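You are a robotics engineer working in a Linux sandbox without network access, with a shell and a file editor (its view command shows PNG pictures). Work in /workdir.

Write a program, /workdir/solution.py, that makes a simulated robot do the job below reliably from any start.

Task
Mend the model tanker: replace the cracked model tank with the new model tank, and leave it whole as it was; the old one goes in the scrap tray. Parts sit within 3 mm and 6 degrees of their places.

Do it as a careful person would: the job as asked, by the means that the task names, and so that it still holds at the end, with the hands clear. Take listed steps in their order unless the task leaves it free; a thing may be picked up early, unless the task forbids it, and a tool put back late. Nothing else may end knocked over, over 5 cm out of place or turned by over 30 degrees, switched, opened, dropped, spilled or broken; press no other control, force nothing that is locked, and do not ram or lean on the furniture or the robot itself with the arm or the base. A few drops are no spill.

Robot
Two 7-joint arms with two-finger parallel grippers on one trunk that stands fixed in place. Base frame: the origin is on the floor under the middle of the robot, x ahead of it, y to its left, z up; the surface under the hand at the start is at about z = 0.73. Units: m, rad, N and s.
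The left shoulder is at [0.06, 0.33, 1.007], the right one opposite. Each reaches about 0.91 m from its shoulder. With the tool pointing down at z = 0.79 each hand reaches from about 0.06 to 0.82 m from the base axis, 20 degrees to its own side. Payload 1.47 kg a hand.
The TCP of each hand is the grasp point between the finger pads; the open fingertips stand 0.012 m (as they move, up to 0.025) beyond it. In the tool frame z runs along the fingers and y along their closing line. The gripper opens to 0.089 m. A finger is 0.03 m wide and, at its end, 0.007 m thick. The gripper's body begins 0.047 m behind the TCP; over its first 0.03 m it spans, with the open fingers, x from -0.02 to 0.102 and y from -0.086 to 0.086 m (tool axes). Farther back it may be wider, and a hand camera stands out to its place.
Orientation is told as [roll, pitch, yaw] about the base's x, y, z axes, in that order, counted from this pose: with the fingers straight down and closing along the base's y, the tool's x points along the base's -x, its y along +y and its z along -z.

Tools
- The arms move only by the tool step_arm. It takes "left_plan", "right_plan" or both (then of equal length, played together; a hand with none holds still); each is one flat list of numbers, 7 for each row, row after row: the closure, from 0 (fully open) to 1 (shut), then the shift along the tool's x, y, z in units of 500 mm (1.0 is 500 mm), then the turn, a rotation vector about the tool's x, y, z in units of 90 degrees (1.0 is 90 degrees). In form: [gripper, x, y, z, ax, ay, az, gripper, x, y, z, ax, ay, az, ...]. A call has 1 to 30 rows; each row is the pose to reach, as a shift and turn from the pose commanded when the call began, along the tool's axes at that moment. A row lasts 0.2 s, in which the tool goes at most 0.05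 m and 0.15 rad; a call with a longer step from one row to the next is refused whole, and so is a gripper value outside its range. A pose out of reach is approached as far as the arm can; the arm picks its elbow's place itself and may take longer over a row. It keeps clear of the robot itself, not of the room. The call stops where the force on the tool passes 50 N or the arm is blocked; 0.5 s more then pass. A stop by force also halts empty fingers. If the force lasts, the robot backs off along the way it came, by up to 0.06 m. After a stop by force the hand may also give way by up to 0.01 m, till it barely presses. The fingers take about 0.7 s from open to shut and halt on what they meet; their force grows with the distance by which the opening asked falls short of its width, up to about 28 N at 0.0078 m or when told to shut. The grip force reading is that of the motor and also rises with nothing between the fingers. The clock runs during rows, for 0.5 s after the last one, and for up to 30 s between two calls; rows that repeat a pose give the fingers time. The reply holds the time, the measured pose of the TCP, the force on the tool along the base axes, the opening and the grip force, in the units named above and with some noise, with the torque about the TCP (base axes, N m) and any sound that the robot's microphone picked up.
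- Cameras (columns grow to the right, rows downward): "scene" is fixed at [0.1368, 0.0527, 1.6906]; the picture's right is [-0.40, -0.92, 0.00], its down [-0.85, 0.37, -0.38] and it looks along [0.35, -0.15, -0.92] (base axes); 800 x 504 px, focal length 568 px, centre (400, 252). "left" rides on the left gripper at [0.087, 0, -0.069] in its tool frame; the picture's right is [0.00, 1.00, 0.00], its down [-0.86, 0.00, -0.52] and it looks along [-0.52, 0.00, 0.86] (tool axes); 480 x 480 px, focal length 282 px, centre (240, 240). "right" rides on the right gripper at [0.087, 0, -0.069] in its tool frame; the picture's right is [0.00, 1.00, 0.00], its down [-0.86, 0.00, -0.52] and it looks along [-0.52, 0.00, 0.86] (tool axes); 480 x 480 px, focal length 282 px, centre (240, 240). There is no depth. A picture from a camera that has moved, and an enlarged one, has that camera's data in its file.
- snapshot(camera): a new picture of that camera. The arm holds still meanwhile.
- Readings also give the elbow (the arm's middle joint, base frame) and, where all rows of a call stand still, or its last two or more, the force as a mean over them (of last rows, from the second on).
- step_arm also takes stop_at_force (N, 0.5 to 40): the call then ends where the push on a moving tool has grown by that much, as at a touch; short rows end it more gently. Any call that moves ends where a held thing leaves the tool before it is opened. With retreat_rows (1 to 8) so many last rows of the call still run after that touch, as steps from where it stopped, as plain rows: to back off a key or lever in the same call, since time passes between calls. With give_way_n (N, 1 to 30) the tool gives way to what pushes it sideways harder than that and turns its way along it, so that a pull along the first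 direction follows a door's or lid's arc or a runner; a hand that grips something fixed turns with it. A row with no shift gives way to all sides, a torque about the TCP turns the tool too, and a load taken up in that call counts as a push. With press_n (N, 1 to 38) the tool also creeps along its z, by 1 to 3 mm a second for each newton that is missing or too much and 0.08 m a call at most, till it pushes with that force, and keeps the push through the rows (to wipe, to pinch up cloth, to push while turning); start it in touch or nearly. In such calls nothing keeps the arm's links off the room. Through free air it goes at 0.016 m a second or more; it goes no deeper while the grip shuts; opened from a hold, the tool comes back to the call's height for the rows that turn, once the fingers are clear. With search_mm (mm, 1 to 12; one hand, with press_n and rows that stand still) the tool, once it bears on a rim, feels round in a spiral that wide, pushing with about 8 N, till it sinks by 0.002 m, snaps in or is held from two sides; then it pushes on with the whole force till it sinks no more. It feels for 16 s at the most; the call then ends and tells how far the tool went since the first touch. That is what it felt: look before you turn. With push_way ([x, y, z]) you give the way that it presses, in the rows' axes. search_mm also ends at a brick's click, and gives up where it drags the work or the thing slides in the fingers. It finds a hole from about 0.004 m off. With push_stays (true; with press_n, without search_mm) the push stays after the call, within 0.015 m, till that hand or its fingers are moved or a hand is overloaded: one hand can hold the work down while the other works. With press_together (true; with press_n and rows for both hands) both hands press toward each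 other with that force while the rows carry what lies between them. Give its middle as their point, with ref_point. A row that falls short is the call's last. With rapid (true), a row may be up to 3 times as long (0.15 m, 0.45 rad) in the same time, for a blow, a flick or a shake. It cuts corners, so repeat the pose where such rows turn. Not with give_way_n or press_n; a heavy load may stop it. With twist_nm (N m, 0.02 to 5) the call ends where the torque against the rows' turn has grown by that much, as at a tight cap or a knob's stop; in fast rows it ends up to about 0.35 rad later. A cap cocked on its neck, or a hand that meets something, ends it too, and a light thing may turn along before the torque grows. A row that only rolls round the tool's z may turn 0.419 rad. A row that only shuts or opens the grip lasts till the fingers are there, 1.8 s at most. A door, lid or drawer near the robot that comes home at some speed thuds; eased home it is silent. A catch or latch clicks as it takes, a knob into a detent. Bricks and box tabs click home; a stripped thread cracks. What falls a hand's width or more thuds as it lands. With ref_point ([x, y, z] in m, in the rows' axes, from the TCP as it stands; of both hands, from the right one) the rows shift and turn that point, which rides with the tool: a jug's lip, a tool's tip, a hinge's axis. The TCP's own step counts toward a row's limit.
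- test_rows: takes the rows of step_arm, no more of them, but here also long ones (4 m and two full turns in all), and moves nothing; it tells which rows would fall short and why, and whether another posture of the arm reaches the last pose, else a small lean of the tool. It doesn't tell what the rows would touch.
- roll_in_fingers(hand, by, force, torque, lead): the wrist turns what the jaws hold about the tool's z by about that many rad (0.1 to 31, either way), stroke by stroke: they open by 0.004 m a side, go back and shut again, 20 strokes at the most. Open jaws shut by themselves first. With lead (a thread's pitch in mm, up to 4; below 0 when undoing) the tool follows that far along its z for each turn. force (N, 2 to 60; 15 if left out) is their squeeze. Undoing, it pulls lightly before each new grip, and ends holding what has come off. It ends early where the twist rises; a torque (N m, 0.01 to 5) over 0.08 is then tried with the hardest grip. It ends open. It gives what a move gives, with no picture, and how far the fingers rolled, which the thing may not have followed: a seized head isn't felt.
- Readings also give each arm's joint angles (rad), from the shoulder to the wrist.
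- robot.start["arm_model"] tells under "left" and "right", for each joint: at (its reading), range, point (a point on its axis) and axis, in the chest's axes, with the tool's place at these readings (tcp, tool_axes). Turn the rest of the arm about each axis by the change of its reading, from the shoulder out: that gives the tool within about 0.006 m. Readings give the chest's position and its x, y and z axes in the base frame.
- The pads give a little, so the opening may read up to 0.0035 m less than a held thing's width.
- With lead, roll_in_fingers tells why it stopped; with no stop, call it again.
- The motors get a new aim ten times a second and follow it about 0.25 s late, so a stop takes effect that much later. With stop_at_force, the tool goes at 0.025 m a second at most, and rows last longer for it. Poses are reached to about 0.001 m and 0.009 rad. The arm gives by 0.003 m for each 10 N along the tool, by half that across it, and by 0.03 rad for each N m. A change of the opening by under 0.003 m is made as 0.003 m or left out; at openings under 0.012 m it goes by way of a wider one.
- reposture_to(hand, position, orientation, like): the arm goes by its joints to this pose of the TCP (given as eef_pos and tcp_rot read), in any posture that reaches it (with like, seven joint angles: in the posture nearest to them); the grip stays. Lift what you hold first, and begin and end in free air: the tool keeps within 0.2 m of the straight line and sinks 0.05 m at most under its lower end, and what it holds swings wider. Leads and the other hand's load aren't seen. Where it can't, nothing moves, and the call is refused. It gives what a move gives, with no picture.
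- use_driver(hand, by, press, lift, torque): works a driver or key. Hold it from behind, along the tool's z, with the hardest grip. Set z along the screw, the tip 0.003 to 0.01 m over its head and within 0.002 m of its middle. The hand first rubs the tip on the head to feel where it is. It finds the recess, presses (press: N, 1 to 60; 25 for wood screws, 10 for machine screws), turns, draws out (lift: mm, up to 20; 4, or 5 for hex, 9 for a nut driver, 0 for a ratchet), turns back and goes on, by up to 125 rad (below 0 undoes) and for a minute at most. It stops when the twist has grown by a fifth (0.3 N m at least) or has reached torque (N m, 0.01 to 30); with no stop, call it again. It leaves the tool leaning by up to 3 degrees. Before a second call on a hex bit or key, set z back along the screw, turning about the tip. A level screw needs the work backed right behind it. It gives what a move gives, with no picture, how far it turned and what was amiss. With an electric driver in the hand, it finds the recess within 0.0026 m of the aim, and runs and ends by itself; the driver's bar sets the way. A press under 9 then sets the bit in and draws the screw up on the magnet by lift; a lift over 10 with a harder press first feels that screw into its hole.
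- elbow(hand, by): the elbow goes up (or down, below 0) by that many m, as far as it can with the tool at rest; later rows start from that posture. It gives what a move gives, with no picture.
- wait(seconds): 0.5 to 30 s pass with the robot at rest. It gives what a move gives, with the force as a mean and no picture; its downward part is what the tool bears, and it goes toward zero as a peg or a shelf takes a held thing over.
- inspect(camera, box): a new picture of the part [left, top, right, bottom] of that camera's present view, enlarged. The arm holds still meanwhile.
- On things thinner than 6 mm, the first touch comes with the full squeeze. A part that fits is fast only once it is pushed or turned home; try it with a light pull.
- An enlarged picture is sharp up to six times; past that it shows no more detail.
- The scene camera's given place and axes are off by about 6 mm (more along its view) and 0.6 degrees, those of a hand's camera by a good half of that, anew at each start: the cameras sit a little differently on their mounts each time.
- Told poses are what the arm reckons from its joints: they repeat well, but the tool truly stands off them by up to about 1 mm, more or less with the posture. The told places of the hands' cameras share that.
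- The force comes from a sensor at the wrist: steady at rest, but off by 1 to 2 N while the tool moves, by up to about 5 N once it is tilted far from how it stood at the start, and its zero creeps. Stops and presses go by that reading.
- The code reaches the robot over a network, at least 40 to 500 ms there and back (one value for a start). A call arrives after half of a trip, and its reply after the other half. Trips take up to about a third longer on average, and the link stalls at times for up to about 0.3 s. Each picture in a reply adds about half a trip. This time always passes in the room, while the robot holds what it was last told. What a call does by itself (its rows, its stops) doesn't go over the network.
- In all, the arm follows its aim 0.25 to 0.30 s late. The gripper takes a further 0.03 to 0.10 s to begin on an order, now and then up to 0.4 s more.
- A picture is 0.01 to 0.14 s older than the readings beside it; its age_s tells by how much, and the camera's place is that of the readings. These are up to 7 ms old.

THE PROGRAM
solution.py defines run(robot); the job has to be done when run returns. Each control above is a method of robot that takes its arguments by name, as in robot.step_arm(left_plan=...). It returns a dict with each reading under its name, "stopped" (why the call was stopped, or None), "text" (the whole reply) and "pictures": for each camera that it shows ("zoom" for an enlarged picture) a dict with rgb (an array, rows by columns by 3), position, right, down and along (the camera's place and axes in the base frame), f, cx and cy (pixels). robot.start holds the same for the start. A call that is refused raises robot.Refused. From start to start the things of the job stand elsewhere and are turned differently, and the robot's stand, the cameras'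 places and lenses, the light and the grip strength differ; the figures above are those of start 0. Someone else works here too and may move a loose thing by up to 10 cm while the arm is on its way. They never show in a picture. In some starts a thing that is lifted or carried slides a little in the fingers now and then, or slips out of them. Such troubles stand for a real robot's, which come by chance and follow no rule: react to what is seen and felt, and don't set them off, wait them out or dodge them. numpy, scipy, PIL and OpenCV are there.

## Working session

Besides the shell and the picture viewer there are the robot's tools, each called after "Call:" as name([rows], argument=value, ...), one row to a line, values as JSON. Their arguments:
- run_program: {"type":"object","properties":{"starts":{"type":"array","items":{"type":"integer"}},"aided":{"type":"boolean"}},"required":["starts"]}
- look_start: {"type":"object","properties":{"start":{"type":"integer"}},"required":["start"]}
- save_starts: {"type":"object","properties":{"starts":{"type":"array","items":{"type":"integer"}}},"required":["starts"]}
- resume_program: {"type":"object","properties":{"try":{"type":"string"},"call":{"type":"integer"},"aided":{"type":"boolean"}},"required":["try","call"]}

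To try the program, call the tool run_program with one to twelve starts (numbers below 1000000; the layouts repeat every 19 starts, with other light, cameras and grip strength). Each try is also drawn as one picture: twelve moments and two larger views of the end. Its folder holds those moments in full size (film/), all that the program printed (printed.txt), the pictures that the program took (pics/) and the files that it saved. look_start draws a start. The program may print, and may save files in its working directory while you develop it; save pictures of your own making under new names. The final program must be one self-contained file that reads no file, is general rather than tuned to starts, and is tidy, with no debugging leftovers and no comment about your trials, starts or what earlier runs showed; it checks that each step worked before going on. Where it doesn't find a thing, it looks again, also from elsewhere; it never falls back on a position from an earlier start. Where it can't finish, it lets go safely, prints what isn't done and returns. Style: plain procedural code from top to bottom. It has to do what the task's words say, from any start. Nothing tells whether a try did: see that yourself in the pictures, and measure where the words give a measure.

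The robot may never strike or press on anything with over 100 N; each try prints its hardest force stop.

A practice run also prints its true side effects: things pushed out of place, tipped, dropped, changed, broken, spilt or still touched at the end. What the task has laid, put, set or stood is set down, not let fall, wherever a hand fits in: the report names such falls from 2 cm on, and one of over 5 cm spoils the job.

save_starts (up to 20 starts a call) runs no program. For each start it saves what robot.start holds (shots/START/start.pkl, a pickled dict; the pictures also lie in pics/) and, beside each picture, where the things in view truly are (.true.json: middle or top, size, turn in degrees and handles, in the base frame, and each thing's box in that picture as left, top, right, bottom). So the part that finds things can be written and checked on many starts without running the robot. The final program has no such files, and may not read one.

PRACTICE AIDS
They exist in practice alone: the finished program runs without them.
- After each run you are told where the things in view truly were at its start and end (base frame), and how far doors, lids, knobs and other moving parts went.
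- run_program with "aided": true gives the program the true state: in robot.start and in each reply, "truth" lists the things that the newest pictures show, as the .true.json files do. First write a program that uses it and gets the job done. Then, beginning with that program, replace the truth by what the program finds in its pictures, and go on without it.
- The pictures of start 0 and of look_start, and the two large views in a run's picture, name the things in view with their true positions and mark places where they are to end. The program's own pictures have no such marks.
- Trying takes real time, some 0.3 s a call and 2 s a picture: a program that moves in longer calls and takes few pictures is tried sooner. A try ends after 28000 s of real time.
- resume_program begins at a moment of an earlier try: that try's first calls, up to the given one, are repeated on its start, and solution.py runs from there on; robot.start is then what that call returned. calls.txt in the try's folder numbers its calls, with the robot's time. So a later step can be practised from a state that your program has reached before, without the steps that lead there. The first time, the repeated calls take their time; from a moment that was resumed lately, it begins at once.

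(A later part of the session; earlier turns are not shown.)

```bash
cd /workdir; cat src/a_shapes.py src/b_vision.py
```

```text
"""Mend the model tanker: swap its cracked tank for the new one.

The ladder and the two straps are taken off and stood on the board, the cracked
tank goes into the scrap tray, the new tank into the pocket of the deck, and the
straps and the ladder go back. Things are found by their colours in the pictures
of the hand cameras and measured by fitting their outlines to the edges there.

Lengths are in mm, angles in rad, and poses are 4 x 4 matrices.
"""
import itertools
import re
from types import SimpleNamespace as Record

import cv2
import numpy as np
from numpy.linalg import inv, norm
from scipy.ndimage import gaussian_filter1d
from scipy.spatial import cKDTree
from scipy.spatial.transform import Rotation


# ---------------------------------------------------------------------------
# Poses
# ---------------------------------------------------------------------------

def frame(shift=(0, 0, 0), turn=(0, 0, 0)):
    """The pose with this position and rotation vector."""
    pose = np.eye(4)
    pose[:3, :3] = Rotation.from_rotvec(turn).as_matrix()
    pose[:3, 3] = shift
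    return pose


def change(start, end):
    """Shift and rotation vector (six numbers) from one pose to another, in the first one's axes."""
    step = inv(start) @ end
    return np.r_[step[:3, 3], Rotation.from_matrix(step[:3, :3]).as_rotvec()]


def moved(pose, step):
    """The pose after a step of six numbers in its own axes."""
    return pose @ frame(step[:3], step[3:])


def raised(pose, by):
    return frame((0, 0, by)) @ pose


def apply(pose, points):
    return points @ pose[:3, :3].T + pose[:3, 3]


def apply_each(poses, points):
    return points @ np.swapaxes(poses[..., :3, :3], -1, -2) + poses[..., None, :3, 3]


def wrap(angle):
    return (angle + np.pi) % (2 * np.pi) - np.pi


def agree(one, other, shift, turn):
    """Whether two poses differ by less than this shift and this turn."""
    step = change(one, other)
    return norm(step[:3]) < shift and norm(step[3:]) < turn


def squared(pose):
    """The pose with its steepest axis made vertical."""
    axis = np.argmax(abs(pose[2, :3]))
    lean = np.cross(pose[:3, axis] * np.sign(pose[2, axis]), (0, 0, 1))
    return pose @ frame(turn=lean @ pose[:3, :3])


EITHER_END = [np.eye(4), frame(turn=(0, 0, np.pi))]
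POINT_DOWN = np.diag([-1.0, 1.0, -1.0, 1.0])


# ---------------------------------------------------------------------------
# Shapes: each is a list of convex solids, with z up from its foot and x along the tanker
# ---------------------------------------------------------------------------

DIRECTIONS = np.array([d for d in itertools.product(range(-2, 3), repeat=3) if max(map(abs, d)) == 2], float)
DIRECTIONS /= norm(DIRECTIONS, axis=1, keepdims=True)


def solid(points, colour, traced=True):
    """The hull of some points. One that isn't traced only hides what lies behind it."""
    return Record(points=points, colour=colour, traced=traced, extent=(points @ DIRECTIONS.T).max(0))


def pair(points, colour, traced=True):
    """A solid and its mirror image on the other side."""
    return [solid(points * [1, side, 1], colour, traced) for side in (1, -1)]


def rounded(points, radius):
    return (np.array(points, float)[:, None] + DIRECTIONS * radius).reshape(-1, 3)


def box(xs, ys, zs, radius=0):
    corners = np.array(list(itertools.product(*[(low + radius, high - radius) for low, high in (xs, ys, zs)])), float)
    return rounded(corners, radius) if radius else corners


def lattice(xs, ys, zs, step=8):
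    """Points that fill a box."""
    axes = [np.linspace(low, high, int(np.ceil((high - low) / step)) + 1) for low, high in (xs, ys, zs)]
    return np.stack(np.meshgrid(*axes), axis=-1).reshape(-1, 3)


def disc(radius, z, count=24):
    around = np.arange(count) * 2 * np.pi / count
    return np.c_[radius * np.cos(around), radius * np.sin(around), np.full(count, z)]


def plate(half_x, half_y, radius, zs):
    """A flat box with rounded corners."""
    return (box((radius - half_x, half_x - radius), (radius - half_y, half_y - radius), zs)[:, None]
            + disc(radius, 0, 16)).reshape(-1, 3)


def chassis_shape():
    cab_side = [(-124.9, 47), (-124.9, 70.7), (-116.7, 94.2), (-73.2, 94.2), (-73.2, 47)]
    shape = [solid(box((-147.6, 111.6), (-50, 50), (0, 13), 1.2), 'wood'),
             solid(box((-131, 74), (-36.5, 36.5), (14, 40)), 'black', traced=False),
             solid(box((-66, 90), (-36, 36), (41, 51)), 'deck'),
             solid(box((-50.5, 50.5), (-15.6, 15.6), (51.02, 51.03)), 'shade'),
             solid(rounded([(x, y, z) for x, z in cab_side for y in (-31.7, 31.7)], 3), 'red'),
             solid(box((-109.7, -101.1), (-21.9, 21.9), (95.8, 102.8), 2.1), 'blue'),
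             solid(box((66.2, 90.1), (-34.9, 34.9), (50.9, 85.4), 2.6), 'red')]
    for x in (-36, 36):
        shape += pair(box((x - 7.4, x + 7.4), (27.2, 31.6), (51.02, 51.03)), 'black')
    shape += pair(box((-125.1, -72.9), (34.8, 34.9), (60.8, 66.4)), 'white')
    return shape + pair(box((70.2, 86.4), (35, 35.1), (54, 81.3)), 'white')


def tank_shape(colour):
    circle = disc(1, 0, 48)[:, :2]
    section = np.sign(circle) * abs(circle) ** 0.55
    body = [np.c_[np.full(48, end * x), section * (27 - inset, 21.1 - inset) + (0, 27.8)]
            for end in (-1, 1) for x, inset in ((57.4, 0), (59.2, 0.75), (59.9, 2.5))]
    cap = [disc(8, 48.6), disc(8, 51.2), disc(4.8, 52.6), disc(0.5, 53.4)]
    return [solid(np.vstack(body), colour), solid(np.vstack(cap), 'white'),
            solid(box((-50.1, 50.1), (-15, 15), (0, 7)), 'black')]


def strap_shape():
    return ([solid(box((-6.9, 6.9), (-31.15, 31.15), (49.4, 52.9), 0.8), 'silver')]
            + pair(box((-6.9, 6.9), (27.5, 31.15), (0, 49.4)), 'silver')
            + pair(box((-6.8, 6.8), (14.8, 17.4), (51.9, 59.4), 0.7), 'silver'))


def ladder_shape():
    rung = np.vstack([disc(1.2, y, 12) for y in (-12, 12)])[:, [0, 2, 1]]
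    return (pair(box((-65.8, 65.8), (11.1, 14), (0, 9.8), 0.45), 'yellow')
            + [solid(rung + (x, 0, 5.1), 'yellow') for x in range(-60, 61, 10)])


def tray_shape():
    rim = [(-79, 48.2, 22.4), (79, 48.2, 22.4)], [(83.2, -44, 22.4), (83.2, 44, 22.4)]
    return ([solid(rounded(bar, 1.6) * (side, side, 1), 'tin') for bar in rim for side in (1, -1)]
            + [solid(plate(80, 45, 6, (0, 4)), 'tin', traced=False)])


def tip_depth(opening):
    """How far the fingertips stand beyond the TCP; they swing on links."""
    return np.sqrt(55 ** 2 - (opening / 2 - 9) ** 2) - 30


def gripper_shape(opening):
    """Fingers, their links and the gripper's body, in the tool frame."""
    tip = np.array([0, opening / 2, tip_depth(opening)])
    pad = plate(14.3, 18.5, 1.7, (0.17, 1.88))[:, [0, 2, 1]] + tip - (0, 0, 18.5)
    back = plate(16.55, 18, 2.6, (1.88, 6.93))[:, [0, 2, 1]] + tip - (0, 0, 18)
    rib = box((-10.05, 10.05), (6.93, 12.8), (-45, -12.6)) + tip
    inner = np.vstack([box((-19, 19), (2, 19), (-60, -42)) + tip, box((-19, 19), (10, 70), (-80, -70))])
    outer = np.vstack([box((-10, 10), (8, 19), (-60, -42)), box((-10, 10), (35, 55), (-75, -57))]) + tip
    return (pair(pad, 'black') + pair(back, 'black') + pair(rib, 'black')
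            + pair(inner, 'black', traced=False) + pair(outer, 'black', traced=False)
            + [solid(box((-20, 20), (-60, 60), (-80, -46)), 'white', traced=False)])


def gripper_points(opening):
    """Points on all that could bump into something: fingers, links, camera and wrist."""
    tip = np.array([0, opening / 2, tip_depth(opening)])
    half = np.vstack([lattice((-16.5, 16.5), (0, 7), (-36, 0), 12) + tip,
                      lattice((-10, 10), (13, 13), (-13, -13)) + tip,
                      lattice((-19, 19), (2, 22), (-42, -42)) + tip,
                      lattice((-12, 12), (22, 42), (-55, -55)) + tip,
                      lattice((-20, 20), (0, 70), (-47, -47), 12),
                      lattice((20, 104), (0, 30), (-47, -47), 12),
                      lattice((112, 112), (0, 30), (-90, -60), 15),
                      lattice((-48, 48), (0, 48), (-190, -90), 50)])
    return np.vstack([half, half * (1, -1, 1)])


def corners_of(shape):
    return np.vstack([part.points for part in shape])


def ray_lengths(part, origins, rays):
    """How many times its own length each ray goes before it enters a solid; inf where it misses."""
    slope = rays @ DIRECTIONS.T
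    length = (part.extent - origins @ DIRECTIONS.T) / np.where(abs(slope) < 1e-12, 1e-12, slope)
    enter = np.where(slope < -1e-12, length, -np.inf).max(1)
    leave = np.where(slope >= -1e-12, length, np.inf).min(1)
    return np.where((enter <= leave) & (leave > 0), enter, np.inf)


# ---------------------------------------------------------------------------
# Measuring a pose from the edges in a picture
# ---------------------------------------------------------------------------

def project(view, points):
    """Pixels of points that are given in the camera's axes."""
    return points[..., :2] / np.maximum(points[..., 2:], 1) * view.f + view.centre


def sample(image, pixels):
    pixels = pixels.astype(np.float32)
    return cv2.remap(image, pixels[..., 0], pixels[..., 1], cv2.INTER_LINEAR)


def outline(view, shape, pose, others, spacing=6):
    """Points on the visible outlines of a shape (camera axes), and the outward normals in the picture.

    The pose and those of the others, pairs of shape and pose, are in the camera's axes.
    """
    points, normals, owners = [], [], []
    for index, part in enumerate(shape):
        corners = apply(pose, part.points)
        if not part.traced or corners[:, 2].min() < 10:
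            continue
        hull = cv2.convexHull(project(view, corners).astype(np.float32), returnPoints=False)[:, 0]
        corners = corners[np.r_[hull, hull[0]]]
        pixels = project(view, corners)
        sides = np.diff(pixels, axis=0)
        run = np.r_[0, np.cumsum(norm(sides, axis=1))]
        at = np.arange(spacing / 2, run[-1], spacing)
        rays = np.c_[corners[:, :2], np.ones(len(corners))] / corners[:, 2:]
        x, y, nearness = (np.interp(at, run, column) for column in rays.T)
        along = sides[np.searchsorted(run, at) - 1]
        points += list(np.c_[x, y, np.ones(len(at))] / nearness[:, None])
        normals += list(along[:, ::-1] * (1, -1) / norm(along, axis=1, keepdims=True))
        owners += [index] * len(at)
    points, normals, owners = np.reshape(points, (-1, 3)), np.reshape(normals, (-1, 2)), np.array(owners, int)
    pixels = project(view, points)
    keep = ((pixels > 6) & (pixels < np.array(view.rgb.shape[1::-1]) - 7)).all(1)
    colours = np.array([part.colour for part in shape])[owners]
    aside = np.c_[normals, np.zeros(len(points))] * points[:, 2:] * 2 / view.f
    for other_shape, other_pose in [(shape, pose)] + others:
        back = inv(other_pose)
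        for index, part in enumerate(other_shape):
            test = np.flatnonzero(keep & ((owners != index) | (other_shape is not shape)))
            outer, inner = ((ray_lengths(part, back[:3, 3], (points[test] + side * aside[test]) @ back[:3, :3].T) - 1)
                            * points[test, 2] for side in (1, -1))
            blends_in = (colours[test] == part.colour) & (outer < 12)
            keep[test] = (np.minimum(outer, inner) > -2) & ~blends_in
    return points[keep], normals[keep], colours[keep]


def edge_evidence(view, shape, pose, others, reach=26):
    """For each outline point: how a step of the pose moves it along its normal, and the
    offsets (mm) and strengths of the picture's edges there, and the size of a pixel."""
    points, normals, colours = outline(view, shape, pose, others)
    if len(points) == 0:
        return np.zeros((0, 6)), np.zeros((0, 2 * reach + 1)), np.zeros((0, 2 * reach + 1)), np.zeros(0)
    steps = np.arange(-reach - 4, reach + 5.0)
    lines = project(view, points)[:, None] + normals[:, None] * steps[:, None]
    along = normals[:, None, ::-1] * (1, -1)
    profiles = np.mean([sample(view.rgb, lines + along * k) for k in range(-2, 3)], axis=0)
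    slope = norm(gaussian_filter1d(profiles, 1.0, axis=1, order=1), axis=2)
    before, here, after = slope[:, 3:-5], slope[:, 4:-4], slope[:, 5:-3]
    peak = (here > before) & (here >= after) & (here > 2.5)
    offsets = steps[4:-4] + np.clip(0.5 * (before - after) / (before - 2 * here + after - 1e-9), -0.5, 0.5)
    pixel = points[:, 2] / view.f
    push = np.c_[normals, -(normals * points[:, :2]).sum(1) / points[:, 2]] @ pose[:3, :3]
    levers = np.c_[push, np.cross(apply(inv(pose), points), push)]
    return levers, offsets * pixel[:, None], np.where(peak, here / (here + 12), 0), pixel


def best_grid_step(levers, strengths, pixel, spread):
    """The step in the three freest directions that brings most of the outline onto edges."""
    sway = spread * np.sqrt((levers ** 2).mean(0))
    freest = np.argsort(-sway)[:3]
    steps = np.zeros((15 ** 3, 6))
    steps[:, freest] = np.array(list(itertools.product(np.linspace(-2, 2, 15), repeat=3))) * spread[freest]
    cell = max(1.0, 0.17 * sway.max() / np.median(pixel))
    strengths = np.pad(np.minimum(gaussian_filter1d(strengths, cell, axis=1) * cell * 2.5, 0.7), ((0, 0), (1, 1)))
    width = strengths.shape[1]
    columns = np.clip(np.rint(steps @ levers.T / pixel).astype(int) + width // 2, 0, width - 1)
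    score = strengths[np.arange(len(pixel)), columns].mean(1)
    return steps[np.argmax(score * (1 - 0.01 * ((steps / spread) ** 2).sum(1)))]


def fit(shape, guess, spread, cameras):
    """The pose near the guess that suits the edges best, and the share of the outline found on edges.

    spread: how far the guess may be off, as six numbers in its own axes.
    cameras: for each picture its view, its pose and what else stands there (shapes and poses).
    """
    pose, spread = guess, np.array(spread, float)
    for stage, slack in enumerate((1.2, 0.8, 0.4, 0.25)):
        evidence = [edge_evidence(view, shape, inv(eye) @ pose, [(s, inv(eye) @ p) for s, p in others])
                    for view, eye, others in cameras]
        levers, offsets, strengths, pixel = (np.concatenate(column) for column in zip(*evidence))
        if len(pixel) < 15:
            return guess, 0.0
        step = best_grid_step(levers, strengths, pixel, spread) if stage == 0 else np.zeros(6)
        rows = np.arange(len(pixel))
        for width in np.geomspace(slack, slack / 2, 4):
            width = np.maximum(width, 0.7 * pixel)
            weights = strengths * np.exp(-0.5 * ((offsets - (levers @ step)[:, None]) / width[:, None]) ** 2)
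            chosen = weights.argmax(1)
            weighted = levers.T * weights[rows, chosen] / (2 * width) ** 2
            step = np.linalg.solve(weighted @ levers + np.diag(spread ** -2),
                                   weighted @ offsets[rows, chosen] - change(guess, pose) / spread ** 2)
        pose = moved(pose, step)
    on_edge = (strengths > 0) & (abs(offsets - (levers @ step)[:, None]) < np.maximum(0.8 * pixel, 0.3)[:, None])
    return pose, on_edge.any(1).mean()
```

```bash
cd /workdir; cat src/c_find.py src/d_arms.py
```

```text
# ---------------------------------------------------------------------------
# Finding things by their colours
# ---------------------------------------------------------------------------

# Ranges of hue (degrees), saturation and lightness, counted from the board's own colour.
COLOURS = {'red': ((-30, 7), (0.36, 9), (-9, 9)),
           'pink': ((4, 38), (0.4, 0.95), (-9, 9)),
           'wood': ((12, 48), (0.25, 0.7), (-1, 0.4)),
           'yellow': ((46, 88), (0.35, 9), (-9, 9)),
           'blue': ((-130, -65), (0.25, 9), (-9, 9)),
           'silver': ((-95, 5), (0.07, 0.3), (-0.3, 9)),
           'tin': ((-100, 0), (0.07, 0.3), (-1, 9)),
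           'board': ((-999, 999), (-1, 0.07), (-0.8, 0.4))}
LOOKALIKES = {'red': ['red'], 'pink': ['wood'], 'yellow': [], 'silver': ['silver', 'tin', 'deck', 'shade', 'white']}
CELL = 4.0
GROUND = np.stack(np.meshgrid(np.arange(200, 1000, CELL), np.arange(-650, 650, CELL), indexing='ij'), axis=-1)


def camera_of(view):
    return view.tool @ view.arm.mount


def pixels_of(view, points):
    return project(view, apply(inv(camera_of(view)), points))


def uncovered(view, bodies, colours=None):
    """0 where the picture shows one of these shapes at its pose (in one of these colours), else 1."""
    mask = np.ones(view.rgb.shape[:2], np.float32)
    solids = [(apply(pose, part.points), part.colour) for shape, pose in bodies for part in shape]
    for points, colour in sorted(solids, key=lambda placed: placed[0][:, 2].max()):
        corners = apply(inv(camera_of(view)), points)
        if corners[:, 2].min() > 1:
            hull = cv2.convexHull(np.rint(project(view, corners)).astype(np.int32))
            cv2.fillConvexPoly(mask, hull, float(colours is not None and colour not in colours))
    return cv2.erode(mask, np.ones((5, 5), np.uint8))


def sort_colours(view, level):
    """Gives the view a map for each colour. The board's tint is followed from picture to picture."""
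    logs = np.log(cv2.GaussianBlur(view.rgb, (0, 0), 1.0) + 6)
    tints = np.dstack([logs[..., 0] - logs[..., 1], logs[..., 1] - logs[..., 2], logs.mean(2)])
    middle = GROUND[50:150:2, 90:-90:2]
    pixels = pixels_of(view, np.dstack([middle, np.full(middle.shape[:2], level)]))
    seen = sample(tints, pixels)[sample(uncovered(view, view.own), pixels) > 0.99]
    if view.arm.tint is None:
        view.arm.tint = np.median(seen, axis=0)
    for _ in range(4):
        alike = seen[norm(seen[:, :2] - view.arm.tint[:2], axis=1) < 0.045]
        if len(alike) > 100:
            view.arm.tint = np.median(alike, axis=0)
    red, yellow, light = np.moveaxis(tints - view.arm.tint, 2, 0)
    saturation = np.hypot(red, yellow)
    measures = np.degrees(np.arctan2(yellow, red)), saturation, light
    view.colours = {}
    for name, ranges in COLOURS.items():
        shares = [np.clip(np.minimum(value - low, high - value) / blur + 0.5, 0, 1)
                  for value, (low, high), blur in zip(measures, ranges, (8, 0.25 * saturation + 0.01, 0.15))]
        view.colours[name] = np.prod(shares, axis=0).astype(np.float32)


def ground_map(views, masks, colour, ground, height):
    """How much of a colour the pictures show at these places, all taken to lie at one height."""
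    total, count = 0, 1e-6
    for view, mask in zip(views, masks):
        pixels = pixels_of(view, np.dstack([ground, np.full(ground.shape[:2], height)]))
        blur = 1.5 * view.f / max(camera_of(view)[2, 3] - height, 100)
        total = total + sample(cv2.GaussianBlur(view.colours[colour] * mask, (0, 0), blur), pixels)
        count = count + sample(mask, pixels)
    return total / np.maximum(count, 1)


def top_view(shape):
    """A grid of points over an upright shape, dropped onto it, and the colour met by each."""
    corners = corners_of(shape)
    axes = [np.arange(low - 10, high + 10, 2.3) for low, high in zip(corners.min(0)[:2], corners.max(0))]
    points = np.array(list(itertools.product(*axes, [200.0])))
    drops = np.array([ray_lengths(part, points, np.array([[0, 0, -1.0]])) for part in shape])
    met = np.isfinite(drops.min(0))
    points[met, 2] -= drops.min(0)[met]
    return points, np.where(met, np.array([part.colour for part in shape])[drops.argmin(0)], '')


def colour_marks(shape):
    """For each telling colour of a shape: points that show it from above, and points around them that don't."""
    points, colours = top_view(shape)
    marks = {}
    for colour in sorted(set(colours) & set(COLOURS)):
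        inside = points[colours == colour]
        gap, nearest = cKDTree(inside[:, :2]).query(points[:, :2])
        around = np.c_[points[:, :2], inside[nearest, 2]][(gap > 4) & (gap < 10)]
        marks[colour] = [np.random.default_rng(0).permutation(group)[:60] for group in (inside, around)]
    return marks


def scan(marks, views, masks, level, ground, count):
    """The likeliest upright poses, on this part of the ground, of the thing with these marks."""
    edge = 45
    rows, columns = ground.shape[:2]
    maps, best, best_yaw = {}, np.full((rows, columns), -1.0), np.zeros((rows, columns))
    for yaw in np.radians(np.arange(0, 360, 5)):
        score = np.zeros((rows, columns), np.float32)
        for colour, groups in marks.items():
            for points, sign in zip(groups, (1, -1)):
                for x, y, z in np.rint(apply(frame(turn=(0, 0, yaw)), points) / (CELL, CELL, 8)).astype(int):
                    if (colour, z) not in maps:
                        maps[colour, z] = np.pad(ground_map(views, masks, colour, ground, level + 8 * z), edge)
                    score += maps[colour, z][edge + x:edge + x + rows, edge + y:edge + y + columns] * (sign / len(points))
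        best_yaw[score > best] = yaw
        best = np.maximum(best, score)
    poses, top = [], best.max()
    while len(poses) < count and best.max() > max(0.6 * top, 0.05):
        cell = np.unravel_index(best.argmax(), best.shape)
        poses.append(frame((*ground[cell], level), (0, 0, best_yaw[cell])))
        best[norm(ground - ground[cell], axis=2) < 14] = -1
    return poses


def skin_of(shape, count=160):
    """Points on a shape's surface, points a little way off them, the normals there and the colours."""
    corners = corners_of(shape)
    points = np.random.default_rng(0).uniform(corners.min(0) - 8, corners.max(0) + 8, (4000, 3))
    heights = np.array([points @ DIRECTIONS.T - part.extent for part in shape])
    nearest = heights.max(2).argmin(0)
    heights = heights[nearest, np.arange(len(points))]
    gaps, normals = heights.max(1), DIRECTIONS[heights.argmax(1)]
    chosen = np.flatnonzero((gaps > 0) & (gaps < 2))[:count]
    surface = points[chosen] - normals[chosen] * (gaps[chosen, None] + 0.5)
    colours = np.array([part.colour for part in shape])[nearest[chosen]]
    return surface, surface + 6 * normals[chosen], normals[chosen], colours


def tumble_search(shape, views, others, middle, reach):
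    """The likeliest poses, any way up, of a part within this reach of a place.

    Random poses are nudged about and thinned out by how much of the part's colour
    the pictures show on its upper faces, and how little beside it.
    """
    colour, random = shape[0].colour, np.random.default_rng(0)
    surface, beside, normals, colours = skin_of(shape)
    masks = [uncovered(view, view.own) for view in views]
    images = [np.dstack([view.colours[colour] * mask * (0.3 + 0.7 * uncovered(view, others, LOOKALIKES[colour])), mask])
              for view, mask in zip(views, masks)]

    def shown(points, blur):
        total = sum(sample(cv2.GaussianBlur(image, (0, 0), blur), pixels_of(view, points))
                    for view, image in zip(views, images))
        return total[..., 0] / np.maximum(total[..., 1], 2) * (points[..., 2] > middle[2])

    def merit(poses, blur):
        rise = poses[:, 2, :3] @ normals.T
        upper = shown(apply_each(poses, surface), blur) * np.where(colours == colour, 1, -1)
        return (np.average(upper, 1, np.maximum(rise, 1e-6))
                - 0.7 * np.average(shown(apply_each(poses, beside), blur), 1, 1.001 - abs(rise)))

    def nudges(count, shift, turn):
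        steps = np.tile(np.eye(4), (count, 1, 1))
        steps[:, :3, :3] = Rotation.from_rotvec(random.normal(0, turn, (count, 3))).as_matrix()
        pivots = random.choice(surface, count)
        steps[:, :3, 3] = pivots - apply_each(steps, pivots[:, None])[:, 0] + random.normal(0, shift, (count, 3))
        return steps

    places = middle + random.uniform((-reach, -reach, 0), (reach, reach, 150), (1000, 1000, 3))
    odds = shown(places, 1).ravel().astype(float) ** 4 + 1e-12
    poses = nudges(16000, 0, 3)
    poses[:, :3, 3] += random.choice(places.reshape(-1, 3), len(poses), p=odds / odds.sum())
    poses[:, :3, 3] -= apply_each(poses, random.choice(surface, (len(poses), 1)))[:, 0] - poses[:, :3, 3]
    for count, rounds, size in ((1200, 16, 4), (300, 40, 2), (100, 80, 1)):
        merits = merit(poses, size)
        best = np.argsort(-merits)[:count]
        poses, merits = poses[best], merits[best]
        for _ in range(rounds):
            trials = poses @ nudges(count, 0.5 * size, 0.04 * size)
            gains = merit(trials, size) - merits
            poses[gains > 0], merits = trials[gains > 0], merits + np.maximum(gains, 0)
    log('   merits', np.sort(merits)[::-1][:40:4])  #DEV
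    return poses[np.argsort(-merits)]


def likeness(shape, pose, cameras):
    """The share of a shape that shows its proper colours, less half the share of its surroundings that does."""
    totals, counts = np.zeros(2), np.zeros(2)
    for view, eye, others in cameras:
        corners = project(view, apply(inv(eye) @ pose, corners_of(shape)))
        low, high = np.clip([corners.min(0) - 12, corners.max(0) + 12], 0, view.rgb.shape[0] - 1)
        pixels = np.random.default_rng(0).uniform(low, high, (900, 2))
        rays = np.c_[(pixels - view.centre) / view.f, np.ones(len(pixels))]
        depths = [ray_lengths(part, back[:3, 3], rays @ back[:3, :3].T)
                  for parts, back in [(s, inv(p) @ eye) for s, p in [(shape, pose)] + others] for part in parts]
        first = np.where(np.isfinite(np.min(depths, axis=0)), np.argmin(depths, axis=0), -1)
        area = np.prod(high - low) / len(pixels)
        for colour in {part.colour for part in shape} & set(COLOURS):
            shown = sample(view.colours[colour], pixels[None])[0]
            inside = np.isin(first, [index for index, part in enumerate(shape) if part.colour == colour])
            totals += area * np.array([shown[inside].sum(), shown[first < 0].sum()])
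            counts += area * np.array([inside.sum(), (first < 0).sum()])
    inside, around = totals / np.maximum(counts, 150)
    return inside - around / 2


# ---------------------------------------------------------------------------
# Arms and cameras. Here and below, a step that fails raises RuntimeError.
# ---------------------------------------------------------------------------

FULLY_OPEN = 89.0
REACH = 636
ROW_UNITS = np.array([500, 500, 500, np.pi / 2, np.pi / 2, np.pi / 2])


def tool_pose(reply, name):
    turn = Rotation.from_euler('xyz', reply[name + '_tcp_rot']).as_rotvec()
    return frame(np.multiply(reply[name + '_eef_pos'], 1000), turn) @ POINT_DOWN


def camera_pose(picture):
    axes = np.c_[picture['right'], picture['down'], picture['along']]
    return frame(np.multiply(picture['position'], 1000), Rotation.from_matrix(axes).as_rotvec())


def new_arm(start, name, heard):
    """pose is the tool's measured pose and aim the commanded one; told_mount and mount are the
    camera's told and true places on the tool."""
    pose = tool_pose(start, name)
    mount = inv(pose) @ camera_pose(start['pictures'][name])
    shoulder = np.add(start['chest position'], start['arm_model'][name]['point'][0]) * 1000
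    return Record(name=name, side=np.sign(shoulder[1]), shoulder=shoulder, on=None, pose=pose, aim=pose,
                  opening=start[name + '_opening'] * 1000, asked=FULLY_OPEN, holds=None, grasp=None, heard=heard,
                  force=np.zeros(3), told_mount=mount, mount=None, looks=1, tint=None, resting=False)


def wrist_of(pose):
    return pose[..., :3, 3] - 247 * pose[..., :3, 2]


def stretch(arm, pose):
    """The distance from shoulder to wrist joint with the tool at this pose; the arm is straight at 649."""
    way, axis = wrist_of(pose) - arm.shoulder, pose[..., :3, 2]
    return np.hypot(norm(np.cross(way, axis), axis=-1) - 76, (way * axis).sum(-1))


def bearing(arm, pose):
    """The direction of the wrist from the shoulder."""
    way = wrist_of(pose) - arm.shoulder
    return np.arctan2(way[..., 1], way[..., 0])


def wrist_turn(arm, pose):
    """The angle of the last joint: 0 with the camera on the far side, and never to pass through pi."""
    return wrap(np.arctan2(-pose[..., 0, 1], pose[..., 1, 1]) + np.pi - bearing(arm, pose))


def hand_pose(position, camera_side, lean=0.0):
    """Fingers down, the camera toward the bearing camera_side, and leaning so that it looks more steeply."""
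    return frame(position, (0, 0, camera_side + np.pi)) @ frame(turn=(0, lean, 0)) @ POINT_DOWN


def drawn_in(arm, pose, limit=REACH):
    """The pose, shifted toward the shoulder if it needs more stretch than this."""
    while stretch(arm, pose) > limit:
        pose = frame(np.r_[arm.shoulder[:2] - pose[:2, 3], 0] / 400) @ pose
    return pose


def withdrawn(pose, by):
    """The tool drawn up as steeply as it can be without a finger nearing what lies between them."""
    up = np.array([0, 0, 1]) - pose[2, 1] * pose[:3, 1]
    return frame(by * up / norm(up)) @ pose


def poses_between(arm, start, end, pace):
    """The rows of a way that is as straight as the reach allows, turning the way round that the wrist allows."""
    swing = wrist_turn(arm, end) + bearing(arm, end) - wrist_turn(arm, start) - bearing(arm, start)
    lean = change(frame(turn=(0, 0, swing)) @ start, end)[3:]
    shift = end[:3, 3] - start[:3, 3]
    count = int(max(norm(shift) / pace, (abs(swing) + norm(lean)) / min(0.13, 0.02 * pace))) + 1
    limit = max(REACH, stretch(arm, start), stretch(arm, end)) + 0.5
    poses = []
    for share in np.arange(1, count + 1) / count:
        pose = frame(turn=(0, 0, swing * share)) @ start @ frame(turn=lean * share)
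        pose[:3, 3] = start[:3, 3] + shift * share
        poses.append(drawn_in(arm, pose, limit))
    return poses


def has_reached(arm, target, slack):
    """Whether the tool is at the target, but for some slack and for what the arm gives under its load."""
    slack += 1.3 * norm(arm.force)
    return agree(arm.pose, target, slack, slack / 90)


def listen(arm, reply):
    """Notes the sounds of the straps' catches: a snap as one takes, a pop as one lets go."""
    for line in reply['text'].splitlines():
        if line.startswith('heard'):
            arm.heard += re.findall('snap|pop', line)


def take_readings(arm, reply):
    arm.pose = tool_pose(reply, arm.name)
    arm.force = np.array(reply[arm.name + '_wrist_force'])
    arm.opening = reply[arm.name + '_opening'] * 1000
    listen(arm, reply)
    trace(arm, reply)  #DEV
    if reply['stopped'] or not has_reached(arm, arm.aim, 4):
        arm.aim = arm.pose


def play(robot, arm, poses, **options):
    """Runs the rows. Tells whether they ended at a touch that was asked for."""
    arm.resting = False
    for first in range(0, len(poses), 24):
        batch = poses[first:first + 24]
        closure = np.clip(1 - arm.asked / FULLY_OPEN, 0, 1)
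        rows = [np.r_[closure, change(arm.aim, pose) / ROW_UNITS] for pose in batch]
        reply = robot.step_arm(**{arm.name + '_plan': np.concatenate(rows).tolist()}, **options)
        arm.aim = batch[-1]
        take_readings(arm, reply)
        if arm.holds and (arm.opening < max(arm.grasp.width - 5, 0.5) or 'left the' in (reply['stopped'] or '')):
            lost, arm.holds = arm.holds, None
            lost.pose, lost.on, lost.found = arm.pose @ lost.pose, None, False
            raise RuntimeError(f'the {lost.name} slipped out of the fingers')
        if reply['stopped']:
            if options and 'as was asked' in reply['stopped']:
                return True
            raise RuntimeError(reply['stopped'])
        if not has_reached(arm, batch[-1], 8):
            raise RuntimeError(f'the {arm.name} hand fell short of its aim')
    return False


def move(robot, arm, *targets, pace=40, **options):
    """Goes in straight lines through the targets, by at most pace in a row."""
    poses = []
    for start, end in zip((arm.aim,) + targets, targets):
        poses += poses_between(arm, start, end, pace)
    return play(robot, arm, poses, **options)


def set_opening(robot, arm, opening):
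    arm.asked = min(opening, FULLY_OPEN)
    play(robot, arm, [arm.aim])


def raise_elbow(robot, arm):
    """Goes by the joints to a posture with the elbow straight above the arm, and so clear of the walls."""
    pose = hand_pose(arm.shoulder + (460, -110 * arm.side, 73), -1.2 * arm.side)
    like = [-arm.side * bearing(arm, pose), 0, 0, 1.74, 0, 1.42, arm.side * wrist_turn(arm, pose)]
    reply = robot.reposture_to(hand=arm.name, position=(pose[:3, 3] / 1000).tolist(), like=np.array(like).tolist(),
                               orientation=Rotation.from_matrix((pose @ POINT_DOWN)[:3, :3]).as_euler('xyz').tolist())
    arm.aim, arm.resting = pose, False
    take_readings(arm, reply)


def picture_view(arm, picture):
    """own: the shapes and poses of the gripper and of what it holds."""
    tool = camera_pose(picture) @ inv(arm.told_mount)
    held = [(arm.holds.shape, tool @ arm.holds.pose)] if arm.holds else []
    return Record(rgb=picture['rgb'].astype(np.float32), f=picture['f'], arm=arm, tool=tool,
                  centre=np.array([picture['cx'], picture['cy']]) - 0.5,
                  own=[(gripper_shape(arm.opening), tool)] + held)


def snapshot(robot, arm):
    """A picture of the hand's camera. The place told with it is finer than the tool's own reading."""
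    reply = robot.snapshot(camera=arm.name)
    if 'heard' in reply['text']: log('SNAPSHOT', reply['text'])  #DEV
    picture = reply['pictures'][arm.name]
    arm.looks += 1
    told = inv(arm.pose) @ camera_pose(picture)
    arm.told_mount = moved(arm.told_mount, change(arm.told_mount, told) / arm.looks)
    view = picture_view(arm, picture)
    arm.aim = moved(arm.aim, change(arm.aim, view.tool) / 2)
    keep(view)  #DEV
    return view


def calibrate(robot, arm):
    """Finds how the camera truly sits on the gripper, from the outlines of the open fingers."""
    views = [snapshot(robot, arm)]
    for part in ([0, 245, 200, 445], [280, 245, 480, 445]):
        views.append(picture_view(arm, robot.inspect(camera=arm.name, box=part)['pictures']['zoom']))
    fingers = [solid(apply(inv(arm.told_mount), part.points), part.colour, part.traced)
               for part in gripper_shape(arm.opening)]
    offset, support = np.eye(4), 0
    for spread, chosen in (((4, 4, 7), views[:1]), ((2, 2, 3), views[:1]), ((2, 2, 2), views[1:])):
        offset, support = fit(fingers, offset, spread + (0.006,) * 3, [(view, np.eye(4), []) for view in chosen])
    log('calibrate', arm.name, deg(change(np.eye(4), inv(offset))), round(support, 2))  #DEV
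    if support < 0.5:
        raise RuntimeError(f'the {arm.name} camera does not show the fingers clearly')
    arm.mount = arm.told_mount @ inv(offset)
```

```bash
cd /workdir; cat src/e_things.py src/f_plan.py
```

```text
# ---------------------------------------------------------------------------
# The things of the job
# ---------------------------------------------------------------------------

TABLE, BOARD = 730.0, 9.0
BOARD_SIZE = np.array([320, 760])
QUARTER = np.pi / 2
ACROSS = {'x': (0, 0, QUARTER), 'y': (0, 0, 0), 'z': (QUARTER, 0, 0)}
ALL_ROUND = np.arange(-16, 16) * np.pi / 16


def grasps_of(shape, core, pinches):
    """The ways of holding a part, as tool poses in its own frame.

    A pinch is a point, the axis that the fingers close along, the width there, the tool's tilts about
    that axis and a cost. The fingertips stay inside the box core, and so off what the part lies on.
    Only a proper grasp, from above and across the full width, will do for putting the part in its place.
    """
    grasps, (low, high) = [], np.transpose(core)
    for (point, axis, width, tilts, cost), end in itertools.product(pinches, EITHER_END):
        tips = np.array([(x, 0, tip_depth(width)) for x in (-16.5, 16.5)])
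        for tilt in tilts:
            tool = frame(point, ACROSS[axis]) @ end @ frame(turn=(0, tilt, 0)) @ POINT_DOWN @ frame((0, 0, 11 - tips[0, 2]))
            corners = apply(tool, tips)
            tool[:3, 3] += ((tool[:3, 2] < -0.6) * np.maximum(low - corners.min(0), 0)
                            - (tool[:3, 2] > 0.6) * np.maximum(corners.max(0) - high, 0))
            if apply(inv(tool), corners_of(shape))[:, 2].min() > -42:
                grasps += [Record(tool=tool @ frame((0, 0, -back)), point=np.array(point), width=width, cost=cost + extra,
                                  opening=width + room, proper=axis == 'y' and abs(tilt) < 0.6)
                           for room, back, extra in ((18, 0, 0), (8, 0, 5), (8, 4, 10))]
    return grasps


def tank_details(colour):
    """Of a part: stances are the turns in which it may be stood on the board; peg is the corner
    that enters its seat first, at the slant (roll, pitch)."""
    shape = tank_shape(colour)
    pinches = ([((x, 0, 30), 'y', 54.1, ALL_ROUND, abs(x) / 6) for x in (0, -30, 30)]
               + [((x, 0, 24.5), 'z', 48.9, ALL_ROUND, 8) for x in (-30, 30)])
    return dict(shape=shape, grasps=grasps_of(shape, ((-58, 58), (-25, 25), (19.5, 47)), pinches),
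                stances=[(0, 0, 0), (0, QUARTER, 0), (0, -QUARTER, 0)], peg=(50.1, 15), slant=(0.1, 0.05))


def strap_details():
    shape = strap_shape()
    pinches = ([((0, 0, 40), 'y', 62.3, ALL_ROUND, 0)]
               + [((0, y, 45), 'x', 13.8, ALL_ROUND, 8) for y in (-22, 22)]
               + [((0, y, 22), 'y', 3.7, (-QUARTER, QUARTER), 8) for y in (-29.3, 29.3)])
    return dict(shape=shape, grasps=grasps_of(shape, ((-5.4, 5.4), (-29, 29), (20, 57)), pinches),
                stances=[(0, 0, 0), (0, QUARTER, 0), (0, -QUARTER, 0)], peg=(6.9, 0), slant=(0, 0.2))


def ladder_details():
    """One that lies on its side is tipped, so that it sinks flat. It is alike either way up."""
    shape = ladder_shape()
    pinches = ([((x, 0, 5), 'y', 28, ALL_ROUND, abs(x) / 3) for x in (0, -45, 45)]
               + [((0, y, 4.9), 'z', 9.8, ALL_ROUND, 8) for y in (-12.5, 12.5)])
    return dict(shape=shape, grasps=grasps_of(shape, ((-64, 64), (-12, 12), (2, 7.8)), pinches),
                stances=[(0, 0, 0), (1, 0, 0), (-1, 0, 0)], peg=(0, 0), slant=(0, 0),
                twins=EITHER_END + [end @ frame((0, 0, 9.8), (np.pi, 0, 0)) for end in EITHER_END])


def new_thing(name, shape, on=None, pose=None, twins=EITHER_END, **details):
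    """pose is counted from what the thing is on: the chassis, the tray, an arm or, if None, the floor.
    twins are the turns that leave it looking the same."""
    corners = corners_of(shape)
    return Record(name=name, shape=shape, on=on, pose=pose, found=on is not None, placed=False, twins=twins,
                  marks=colour_marks(shape), bulk=lattice(*zip(corners.min(0), corners.max(0))), **details)


def new_job(robot):
    """The parts are listed in the order in which they go home; seat is a part's pose there."""
    chassis = new_thing('chassis', chassis_shape(), twins=[np.eye(4)])
    tray = new_thing('scrap tray', tray_shape())
    old = new_thing('cracked tank', on=chassis, pose=frame((0, 0, 45)), home=tray, seat=frame((0, 0, 4)),
                    **tank_details('pink'))
    new = new_thing('new tank', home=chassis, seat=old.pose, **tank_details('red'))
    *straps, ladder = [new_thing(name, on=chassis, pose=frame(seat), home=chassis, seat=frame(seat), **details)
                       for name, seat, details in (('front strap', (-36, 0, 45), strap_details()),
                                                   ('rear strap', (36, 0, 45), strap_details()),
                                                   ('ladder', (0, 0, 98), ladder_details()))]
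    parts, heard = [old, new, *straps, ladder], []
    return Record(robot=robot, arms=[new_arm(robot.start, name, heard) for name in ('left', 'right')], heard=heard,
                  chassis=chassis, tray=tray, tanks=[old, new], straps=straps, ladder=ladder, parts=parts,
                  things=[chassis, tray] + parts, level=TABLE + BOARD, board=None, on_board=None, free=None,
                  surveys=0, failures=[])


def where(thing):
    return thing.pose if thing.on is None else where(thing.on) @ thing.pose


def put_on(thing, carrier, pose):
    thing.on, thing.pose = carrier, pose if carrier is None else inv(where(carrier)) @ pose


def homes(part):
    """The poses in which a part is at home: as it was, and end for end."""
    return [where(part.home) @ part.seat @ end for end in EITHER_END]


def is_home(part, shift, turn):
    return any(agree(home, where(part), shift, turn) for home in homes(part))


def held(job, thing):
    return any(arm.holds is thing for arm in job.arms)


def other_arm(job, arm):
    return next(other for other in job.arms if other is not arm)


def bodies(job, but=None):
    """Shapes and poses of all that stands in a known place, but for one thing and what is on it."""
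    return [(thing.shape, where(thing)) for thing in job.things
            if thing.found and (thing.on is None or thing.on is not but and thing.on.pose is not None)
            and thing is not but and not held(job, thing)]


# ---------------------------------------------------------------------------
# Knowing where the things are
# ---------------------------------------------------------------------------

def cells_of(points):
    cells = np.rint((points[..., :2] - GROUND[0, 0]) / CELL).astype(int)
    return tuple(np.moveaxis(np.clip(cells, 0, np.array(GROUND.shape[:2]) - 1), -1, 0))


def ground_near(points, margin):
    (top, bottom), (left, right) = cells_of(np.array([points.min(0) - margin, points.max(0) + margin]))
    return GROUND[top:bottom + 1, left:right + 1]


def grounded(job, thing, pose):
    """The pose let down, or raised, onto the board."""
    return raised(pose, job.level - apply(pose, corners_of(thing.shape))[:, 2].min())


def expectation(job, thing):
    """The thing's believed pose, laid flat on the board if it nearly is so, and how far that may be off."""
    pose = where(thing) if thing.on else grounded(job, thing, squared(thing.pose))
    if not agree(pose, where(thing), 4.5, 0.06):
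        return where(thing), (2, 2, 2, 0.02, 0.02, 0.02)
    up = abs(pose[2, :3])
    return pose, np.r_[2 - 0.8 * up, 0.003 + 0.017 * up]


def judge(job, thing, guess, spread, views):
    """How well the thing fits the pictures near this guess, from 0 to 1, and its pose there."""
    others = bodies(job, thing) + [(part.shape, guess @ part.pose) for part in job.parts if part.on is thing]
    cameras = [(view, camera_of(view), view.own + others) for view in views]
    pose, support = fit(thing.shape, guess, spread, cameras)
    like = likeness(thing.shape, pose, cameras)
    log('   judge', thing.name, '%.2f %.2f' % (support, like), 'at', short(pose), 'moved', deg(change(guess, pose)))  #DEV
    return support * np.sqrt(max(like, 0)), pose


def likeliest_twin(thing, pose):
    """Of the poses that look the same, the one that is most upright and least turned from the believed one."""
    heading = np.zeros(3) if thing.pose is None else where(thing)[:3, 0]
    return max((pose @ twin for twin in thing.twins), key=lambda twin: 10 * twin[2, 2] + twin[:3, 0] @ heading)


def upright_guesses(job, thing, views, anywhere=False):
    """Poses on the board at which the pictures show the thing's colours, and how far each may be off."""
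    ground = ground_near(GROUND[job.board], 0) if anywhere else ground_near(where(thing)[None, :2, 3], 230)
    masks = [uncovered(view, view.own + bodies(job, thing)) for view in views]
    for pose in scan(thing.marks, views, masks, job.level, ground, 4):
        if job.board[cells_of(pose[:3, 3])]:
            yield likeliest_twin(thing, pose), (5, 4, 1.5, 0.003, 0.003, 0.04)


def tumbled_guesses(job, part, views, middle, reach):
    """The same for a part that may lie any way up, within this reach of a place."""
    guesses = []
    for pose in tumble_search(part.shape, views, bodies(job, part), np.r_[middle[:2], job.level - BOARD], reach):
        if len(guesses) < 6 and not any(agree(pose @ twin, guess, 6, 0.2) for guess in guesses for twin in part.twins):
            guesses.append(pose)
            yield likeliest_twin(part, pose), (2, 2, 2, 0.06, 0.06, 0.06)


def locate(job, thing, views, guesses):
    """Measures the thing where it is believed to be, or else at one of the guesses. Tells whether it is seen."""
    best, pose, carrier = 0, None, thing.on
    if thing.pose is not None:
        best, pose = judge(job, thing, *expectation(job, thing), views)
    if best < 0.65:
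        for guess, spread in guesses:
            score, found_at = judge(job, thing, guess, spread, views)
            if score > max(best + 0.03 * (carrier is not None), 0.36):
                best, pose, carrier = score, found_at, None
    log('locate', thing.name, '%.2f' % best, short(pose), versus(thing, pose))  #DEV
    if best < 0.28:
        return False
    put_on(thing, carrier, pose)
    thing.found, thing.placed = True, thing.placed and carrier is not None
    if thing is job.chassis:
        job.level += (pose[2, 3] - job.level) / 4
    return True


def measure_hold(view):
    """Measures how the held part sits in the fingers; it may have slid."""
    part = view.arm.holds
    cameras = [(view, camera_of(view), view.own[:1])]
    believed, across = view.tool @ part.pose, abs(part.pose[1, :3]).round()
    first, second = np.eye(3)[across == 0]
    spread = np.r_[1.1 - 0.9 * across, 0.003 + 0.027 * across]
    fits = [fit(part.shape, believed @ frame(a * first + b * second), spread, cameras)
            for a in range(-8, 9, 4) for b in range(-12, 13, 3)]
    pose, support = max(fits, key=lambda fitted: fitted[1] - norm(change(believed, fitted[0])) / 200)
    log('hold', part.name, [round(float(support), 2)], deg(change(part.pose, inv(view.tool) @ pose)))  #DEV
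    part.pose = inv(view.tool) @ pose
    view.own[1] = (part.shape, pose)


def look(job, arm):
    view = snapshot(job.robot, arm)
    sort_colours(view, job.level)
    if arm.holds:
        measure_hold(view)
    return view


def map_board(job, views):
    """Notes which cells of the ground belong to the board, and on which of them nothing stands."""
    masks = [uncovered(view, view.own + bodies(job)) for view in views]
    job.free = ground_map(views, masks, 'board', GROUND, job.level) > 0.5
    options = []
    for yaw in np.radians(np.arange(-20, 21)):
        axes = frame(turn=(0, 0, yaw))[:2, :2]
        pattern = (abs((GROUND - GROUND.mean((0, 1))) @ axes) < BOARD_SIZE / 2).all(2).astype(np.float32)
        shares = cv2.filter2D(job.free.astype(np.float32), -1, pattern / pattern.sum(), borderType=cv2.BORDER_CONSTANT)
        options.append((shares.max(), GROUND.reshape(-1, 2)[shares.argmax()], axes))
    share, middle, axes = max(options, key=lambda option: option[0])
    log('board %.2f' % share, middle, np.degrees(np.arcsin(axes[1, 0])).round())  #DEV
    if share < 0.3:
        raise RuntimeError('the board is not to be seen')
    job.on_board = (GROUND - middle) @ axes
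    job.board = (abs(job.on_board) < BOARD_SIZE / 2).all(2)
    job.free &= job.board


# ---------------------------------------------------------------------------
# Choosing the hand, the grasp and the place
# ---------------------------------------------------------------------------

HOVER = 60
STEEP = -0.55
REST = {'left': hand_pose((330, 400, 1057), 0), 'right': hand_pose((500, -310, 1060), -0.8)}


def relief(job, but=None):
    """The height of what stands on each cell of the ground.

    The leaflet and other things stand behind the board, and there may be walls beyond its ends.
    """
    heights = np.full(GROUND.shape[:2], job.level, np.float32)
    if job.board is not None:
        beyond = abs(job.on_board) - BOARD_SIZE / 2
        heights[beyond.max(2) > 8] -= BOARD
        behind = job.on_board[..., 0] - BOARD_SIZE[0] / 2
        heights += np.clip(np.maximum(behind - 35, beyond[..., 1] - 100) * 3, 0, 260)
    for shape, pose in bodies(job, but):
        for part in shape:
            corners = apply(pose, part.points)
            hull = cv2.convexHull(np.c_[cells_of(corners)[::-1]].astype(np.int32))
            heights = np.maximum(heights, cv2.fillConvexPoly(np.full_like(heights, TABLE - 20), hull, corners[:, 2].max()))
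    return heights


def clearance(tools, points, heights):
    points = apply_each(tools, points)
    return (points[..., 2] - heights[cells_of(points)]).min(-1)


def efforts(arm, tools, points, heights):
    """How awkward it is for the arm to work at each of these poses, with the other one at rest; inf if it can't."""
    reach = stretch(arm, raised(tools, HOVER))
    inmost = np.minimum(arm.side * tools[:, 1, 3], arm.side * wrist_of(tools)[:, 1])
    limit = 200 + min(arm.side * pose[1, 3] for pose in REST.values())
    able = (reach > 300) & (reach < REACH) & (inmost > limit) & (abs(wrist_turn(arm, tools)) < 2.6) & (tools[:, 2, 2] < STEEP)
    able[able] = clearance(tools[able], points[able] if points.ndim == 3 else points, heights) > 0.5
    return np.where(able, (np.maximum(abs(reach - 480) - 110, 0) / 30) ** 2 + (1 - tools[:, 2, 2] ** 2) * 12, np.inf)


def fingertips_on(point, tool):
    """The tool, turned as it is, with the lowest edge of its shut fingertips on this point."""
    tip = apply(tool, np.array([-14.5 * np.clip(tool[2, 0] / 0.06, -1, 1), 0, tip_depth(0)]))
    return frame(point - tip) @ tool


def hold_down_pose(job, helper, strap, pulling, heights):
    """The cost and the pose of the helper's bearing on the cab, the tank or the rear locker,
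    near a strap but clear of the other hand, which is pulling at this pose."""
    chassis, points = where(job.chassis), gripper_points(0)
    other_hand = cKDTree(apply(pulling, gripper_points(70)))
    outward = np.sign(chassis[1, 0] * helper.side)
    tools, costs = [], []
    for x, z in ((-88, 97.2), (-36, 94), (36, 94), (78, 85.4)):
        apart = (x - strap.seat[0, 3]) * outward
        for turn, lean in itertools.product((-0.6, -0.3, 0, 0.3, 0.6), (0.4, 0.6)) if apart > 0 else ():
            turned = hand_pose((0, 0, 0), np.arctan2(*chassis[1::-1, 0] * outward) + turn, -lean)
            tools.append(fingertips_on(apply(chassis, np.array([x, 0, z])), turned))
            gap = min(other_hand.query(apply(raised(tools[-1], up), points))[0].min() for up in (0, 30))
            costs.append(abs(turn) + 150 / gap + apart / 6 if gap > 15 else np.inf)
    costs += efforts(helper, raised(np.array(tools), 9), points, heights)
    return costs.min(), tools[costs.argmin()]


def finger_zone(part, margin):
    half = part.bulk[:, 1].max() + margin
    return lattice((-17, 17), (-half, half), (0, 0), CELL)


def free_spots(job, part):
    """Poses in which a part could stand on the board, in order of their cost: for not being
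    upright, for the lack of room around them and for the way there."""
    free = job.free & (relief(job, part) < job.level + 1)
    for other in job.parts:
        if other is not part and other.found and other.on is None:
            free[cells_of(apply(other.pose, finger_zone(other, 35)))] = False
    room = cv2.distanceTransform(free.astype(np.uint8), cv2.DIST_L2, 3) * CELL
    places = GROUND[::6, ::6][room[::6, ::6] > 24]
    ways = norm(places - where(part)[:2, 3], axis=1)
    heading = np.arctan2(*where(job.chassis)[1::-1, 0])
    spots = []
    for stance, yaw in itertools.product(part.stances, heading + np.arange(8) * np.pi / 4):
        pose = grounded(job, part, frame(turn=(0, 0, yaw)) @ frame(turn=stance))
        footprint = apply(pose, np.vstack([part.bulk, finger_zone(part, 12)]))[:, :2]
        least = room[cells_of(places[:, None] + footprint)].min(1)
        spots += [(20 * any(stance) + 40 / min(gap, 50) + way / 300, frame((*place, 0)) @ pose)
                  for place, gap, way in zip(places, least, ways) if gap >= 8]
    return sorted(spots, key=lambda spot: spot[0])


def plan(job, part, go_home):
    """The arm, the grasp and the goal of a part's next move, and what the goal lies on.

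    A part that is to go home goes by way of the board if no single grasp takes it there.
    Costs are kept in tables with a row for each arm and a column for each grasp.
    """
    heights, here = relief(job, part), where(part)
    tools, proper, plain = (np.array([getattr(grasp, name) for grasp in part.grasps]) for name in ('tool', 'proper', 'cost'))
    points = np.array([gripper_points(grasp.opening) for grasp in part.grasps])

    def costs_at(pose, so_far):
        costs = np.broadcast_to(so_far, (2, len(tools))).astype(float)
        for arm, row in zip(job.arms, costs):
            left = np.isfinite(row)
            row[left] += efforts(arm, pose @ tools[left], points[left], heights)
        for failure in job.failures:
            near = norm((pose @ tools - failure)[:, :3] * (1, 1, 1, 0.03), axis=(1, 2)) < 1
            costs[:, near] += 8
        return costs

    if held(job, part):
        taking = np.where([[arm.holds is part and arm.grasp is grasp for grasp in part.grasps] for arm in job.arms], 0, np.inf)
    else:
        taking = costs_at(here, plain + [[0.4 * arm.resting] for arm in job.arms])
    if part in job.straps and not held(job, part) and is_home(part, 8, 0.2):
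        taking[:, ~proper | (plain > 0)] = np.inf
        for row, column in np.argwhere(np.isfinite(taking)):
            bracing = hold_down_pose(job, job.arms[1 - row], part, here @ tools[column], heights)[0]
            taking[row, column] += min(bracing / 10, 30)
    homing = [costs_at(goal, np.where(proper, extra, np.inf))
              for goal, extra in zip(homes(part), (0, 0 if part in job.tanks else 8))]
    options = [(taking + costs, goal, part.home) for costs, goal in zip(homing, homes(part)) if go_home]
    best = min([costs.min() for costs, _, _ in options], default=np.inf)
    if best > (1000 if held(job, part) else 12):
        onward = plain + np.minimum(np.min(homing, axis=0), np.where(tools[:, 2, 2] < STEEP, 30, np.inf))
        for extra, spot in free_spots(job, part):
            if taking.min() + extra + 5 >= best:
                break
            costs = costs_at(spot, taking + extra + 5)
            if costs.min() < best:
                options.append((costs + min(costs_at(spot, onward).min(), 100), spot, None))
                best = min(best, options[-1][0].min())
    if best == np.inf:
        raise RuntimeError(f'no hand can move the {part.name}')
    costs, goal, carrier = min(options, key=lambda option: option[0].min())
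    row, column = np.unravel_index(costs.argmin(), costs.shape)
    log_plan(job, part, best, job.arms[row], part.grasps[column], goal, carrier)  #DEV
    return job.arms[row], part.grasps[column], goal, carrier
```

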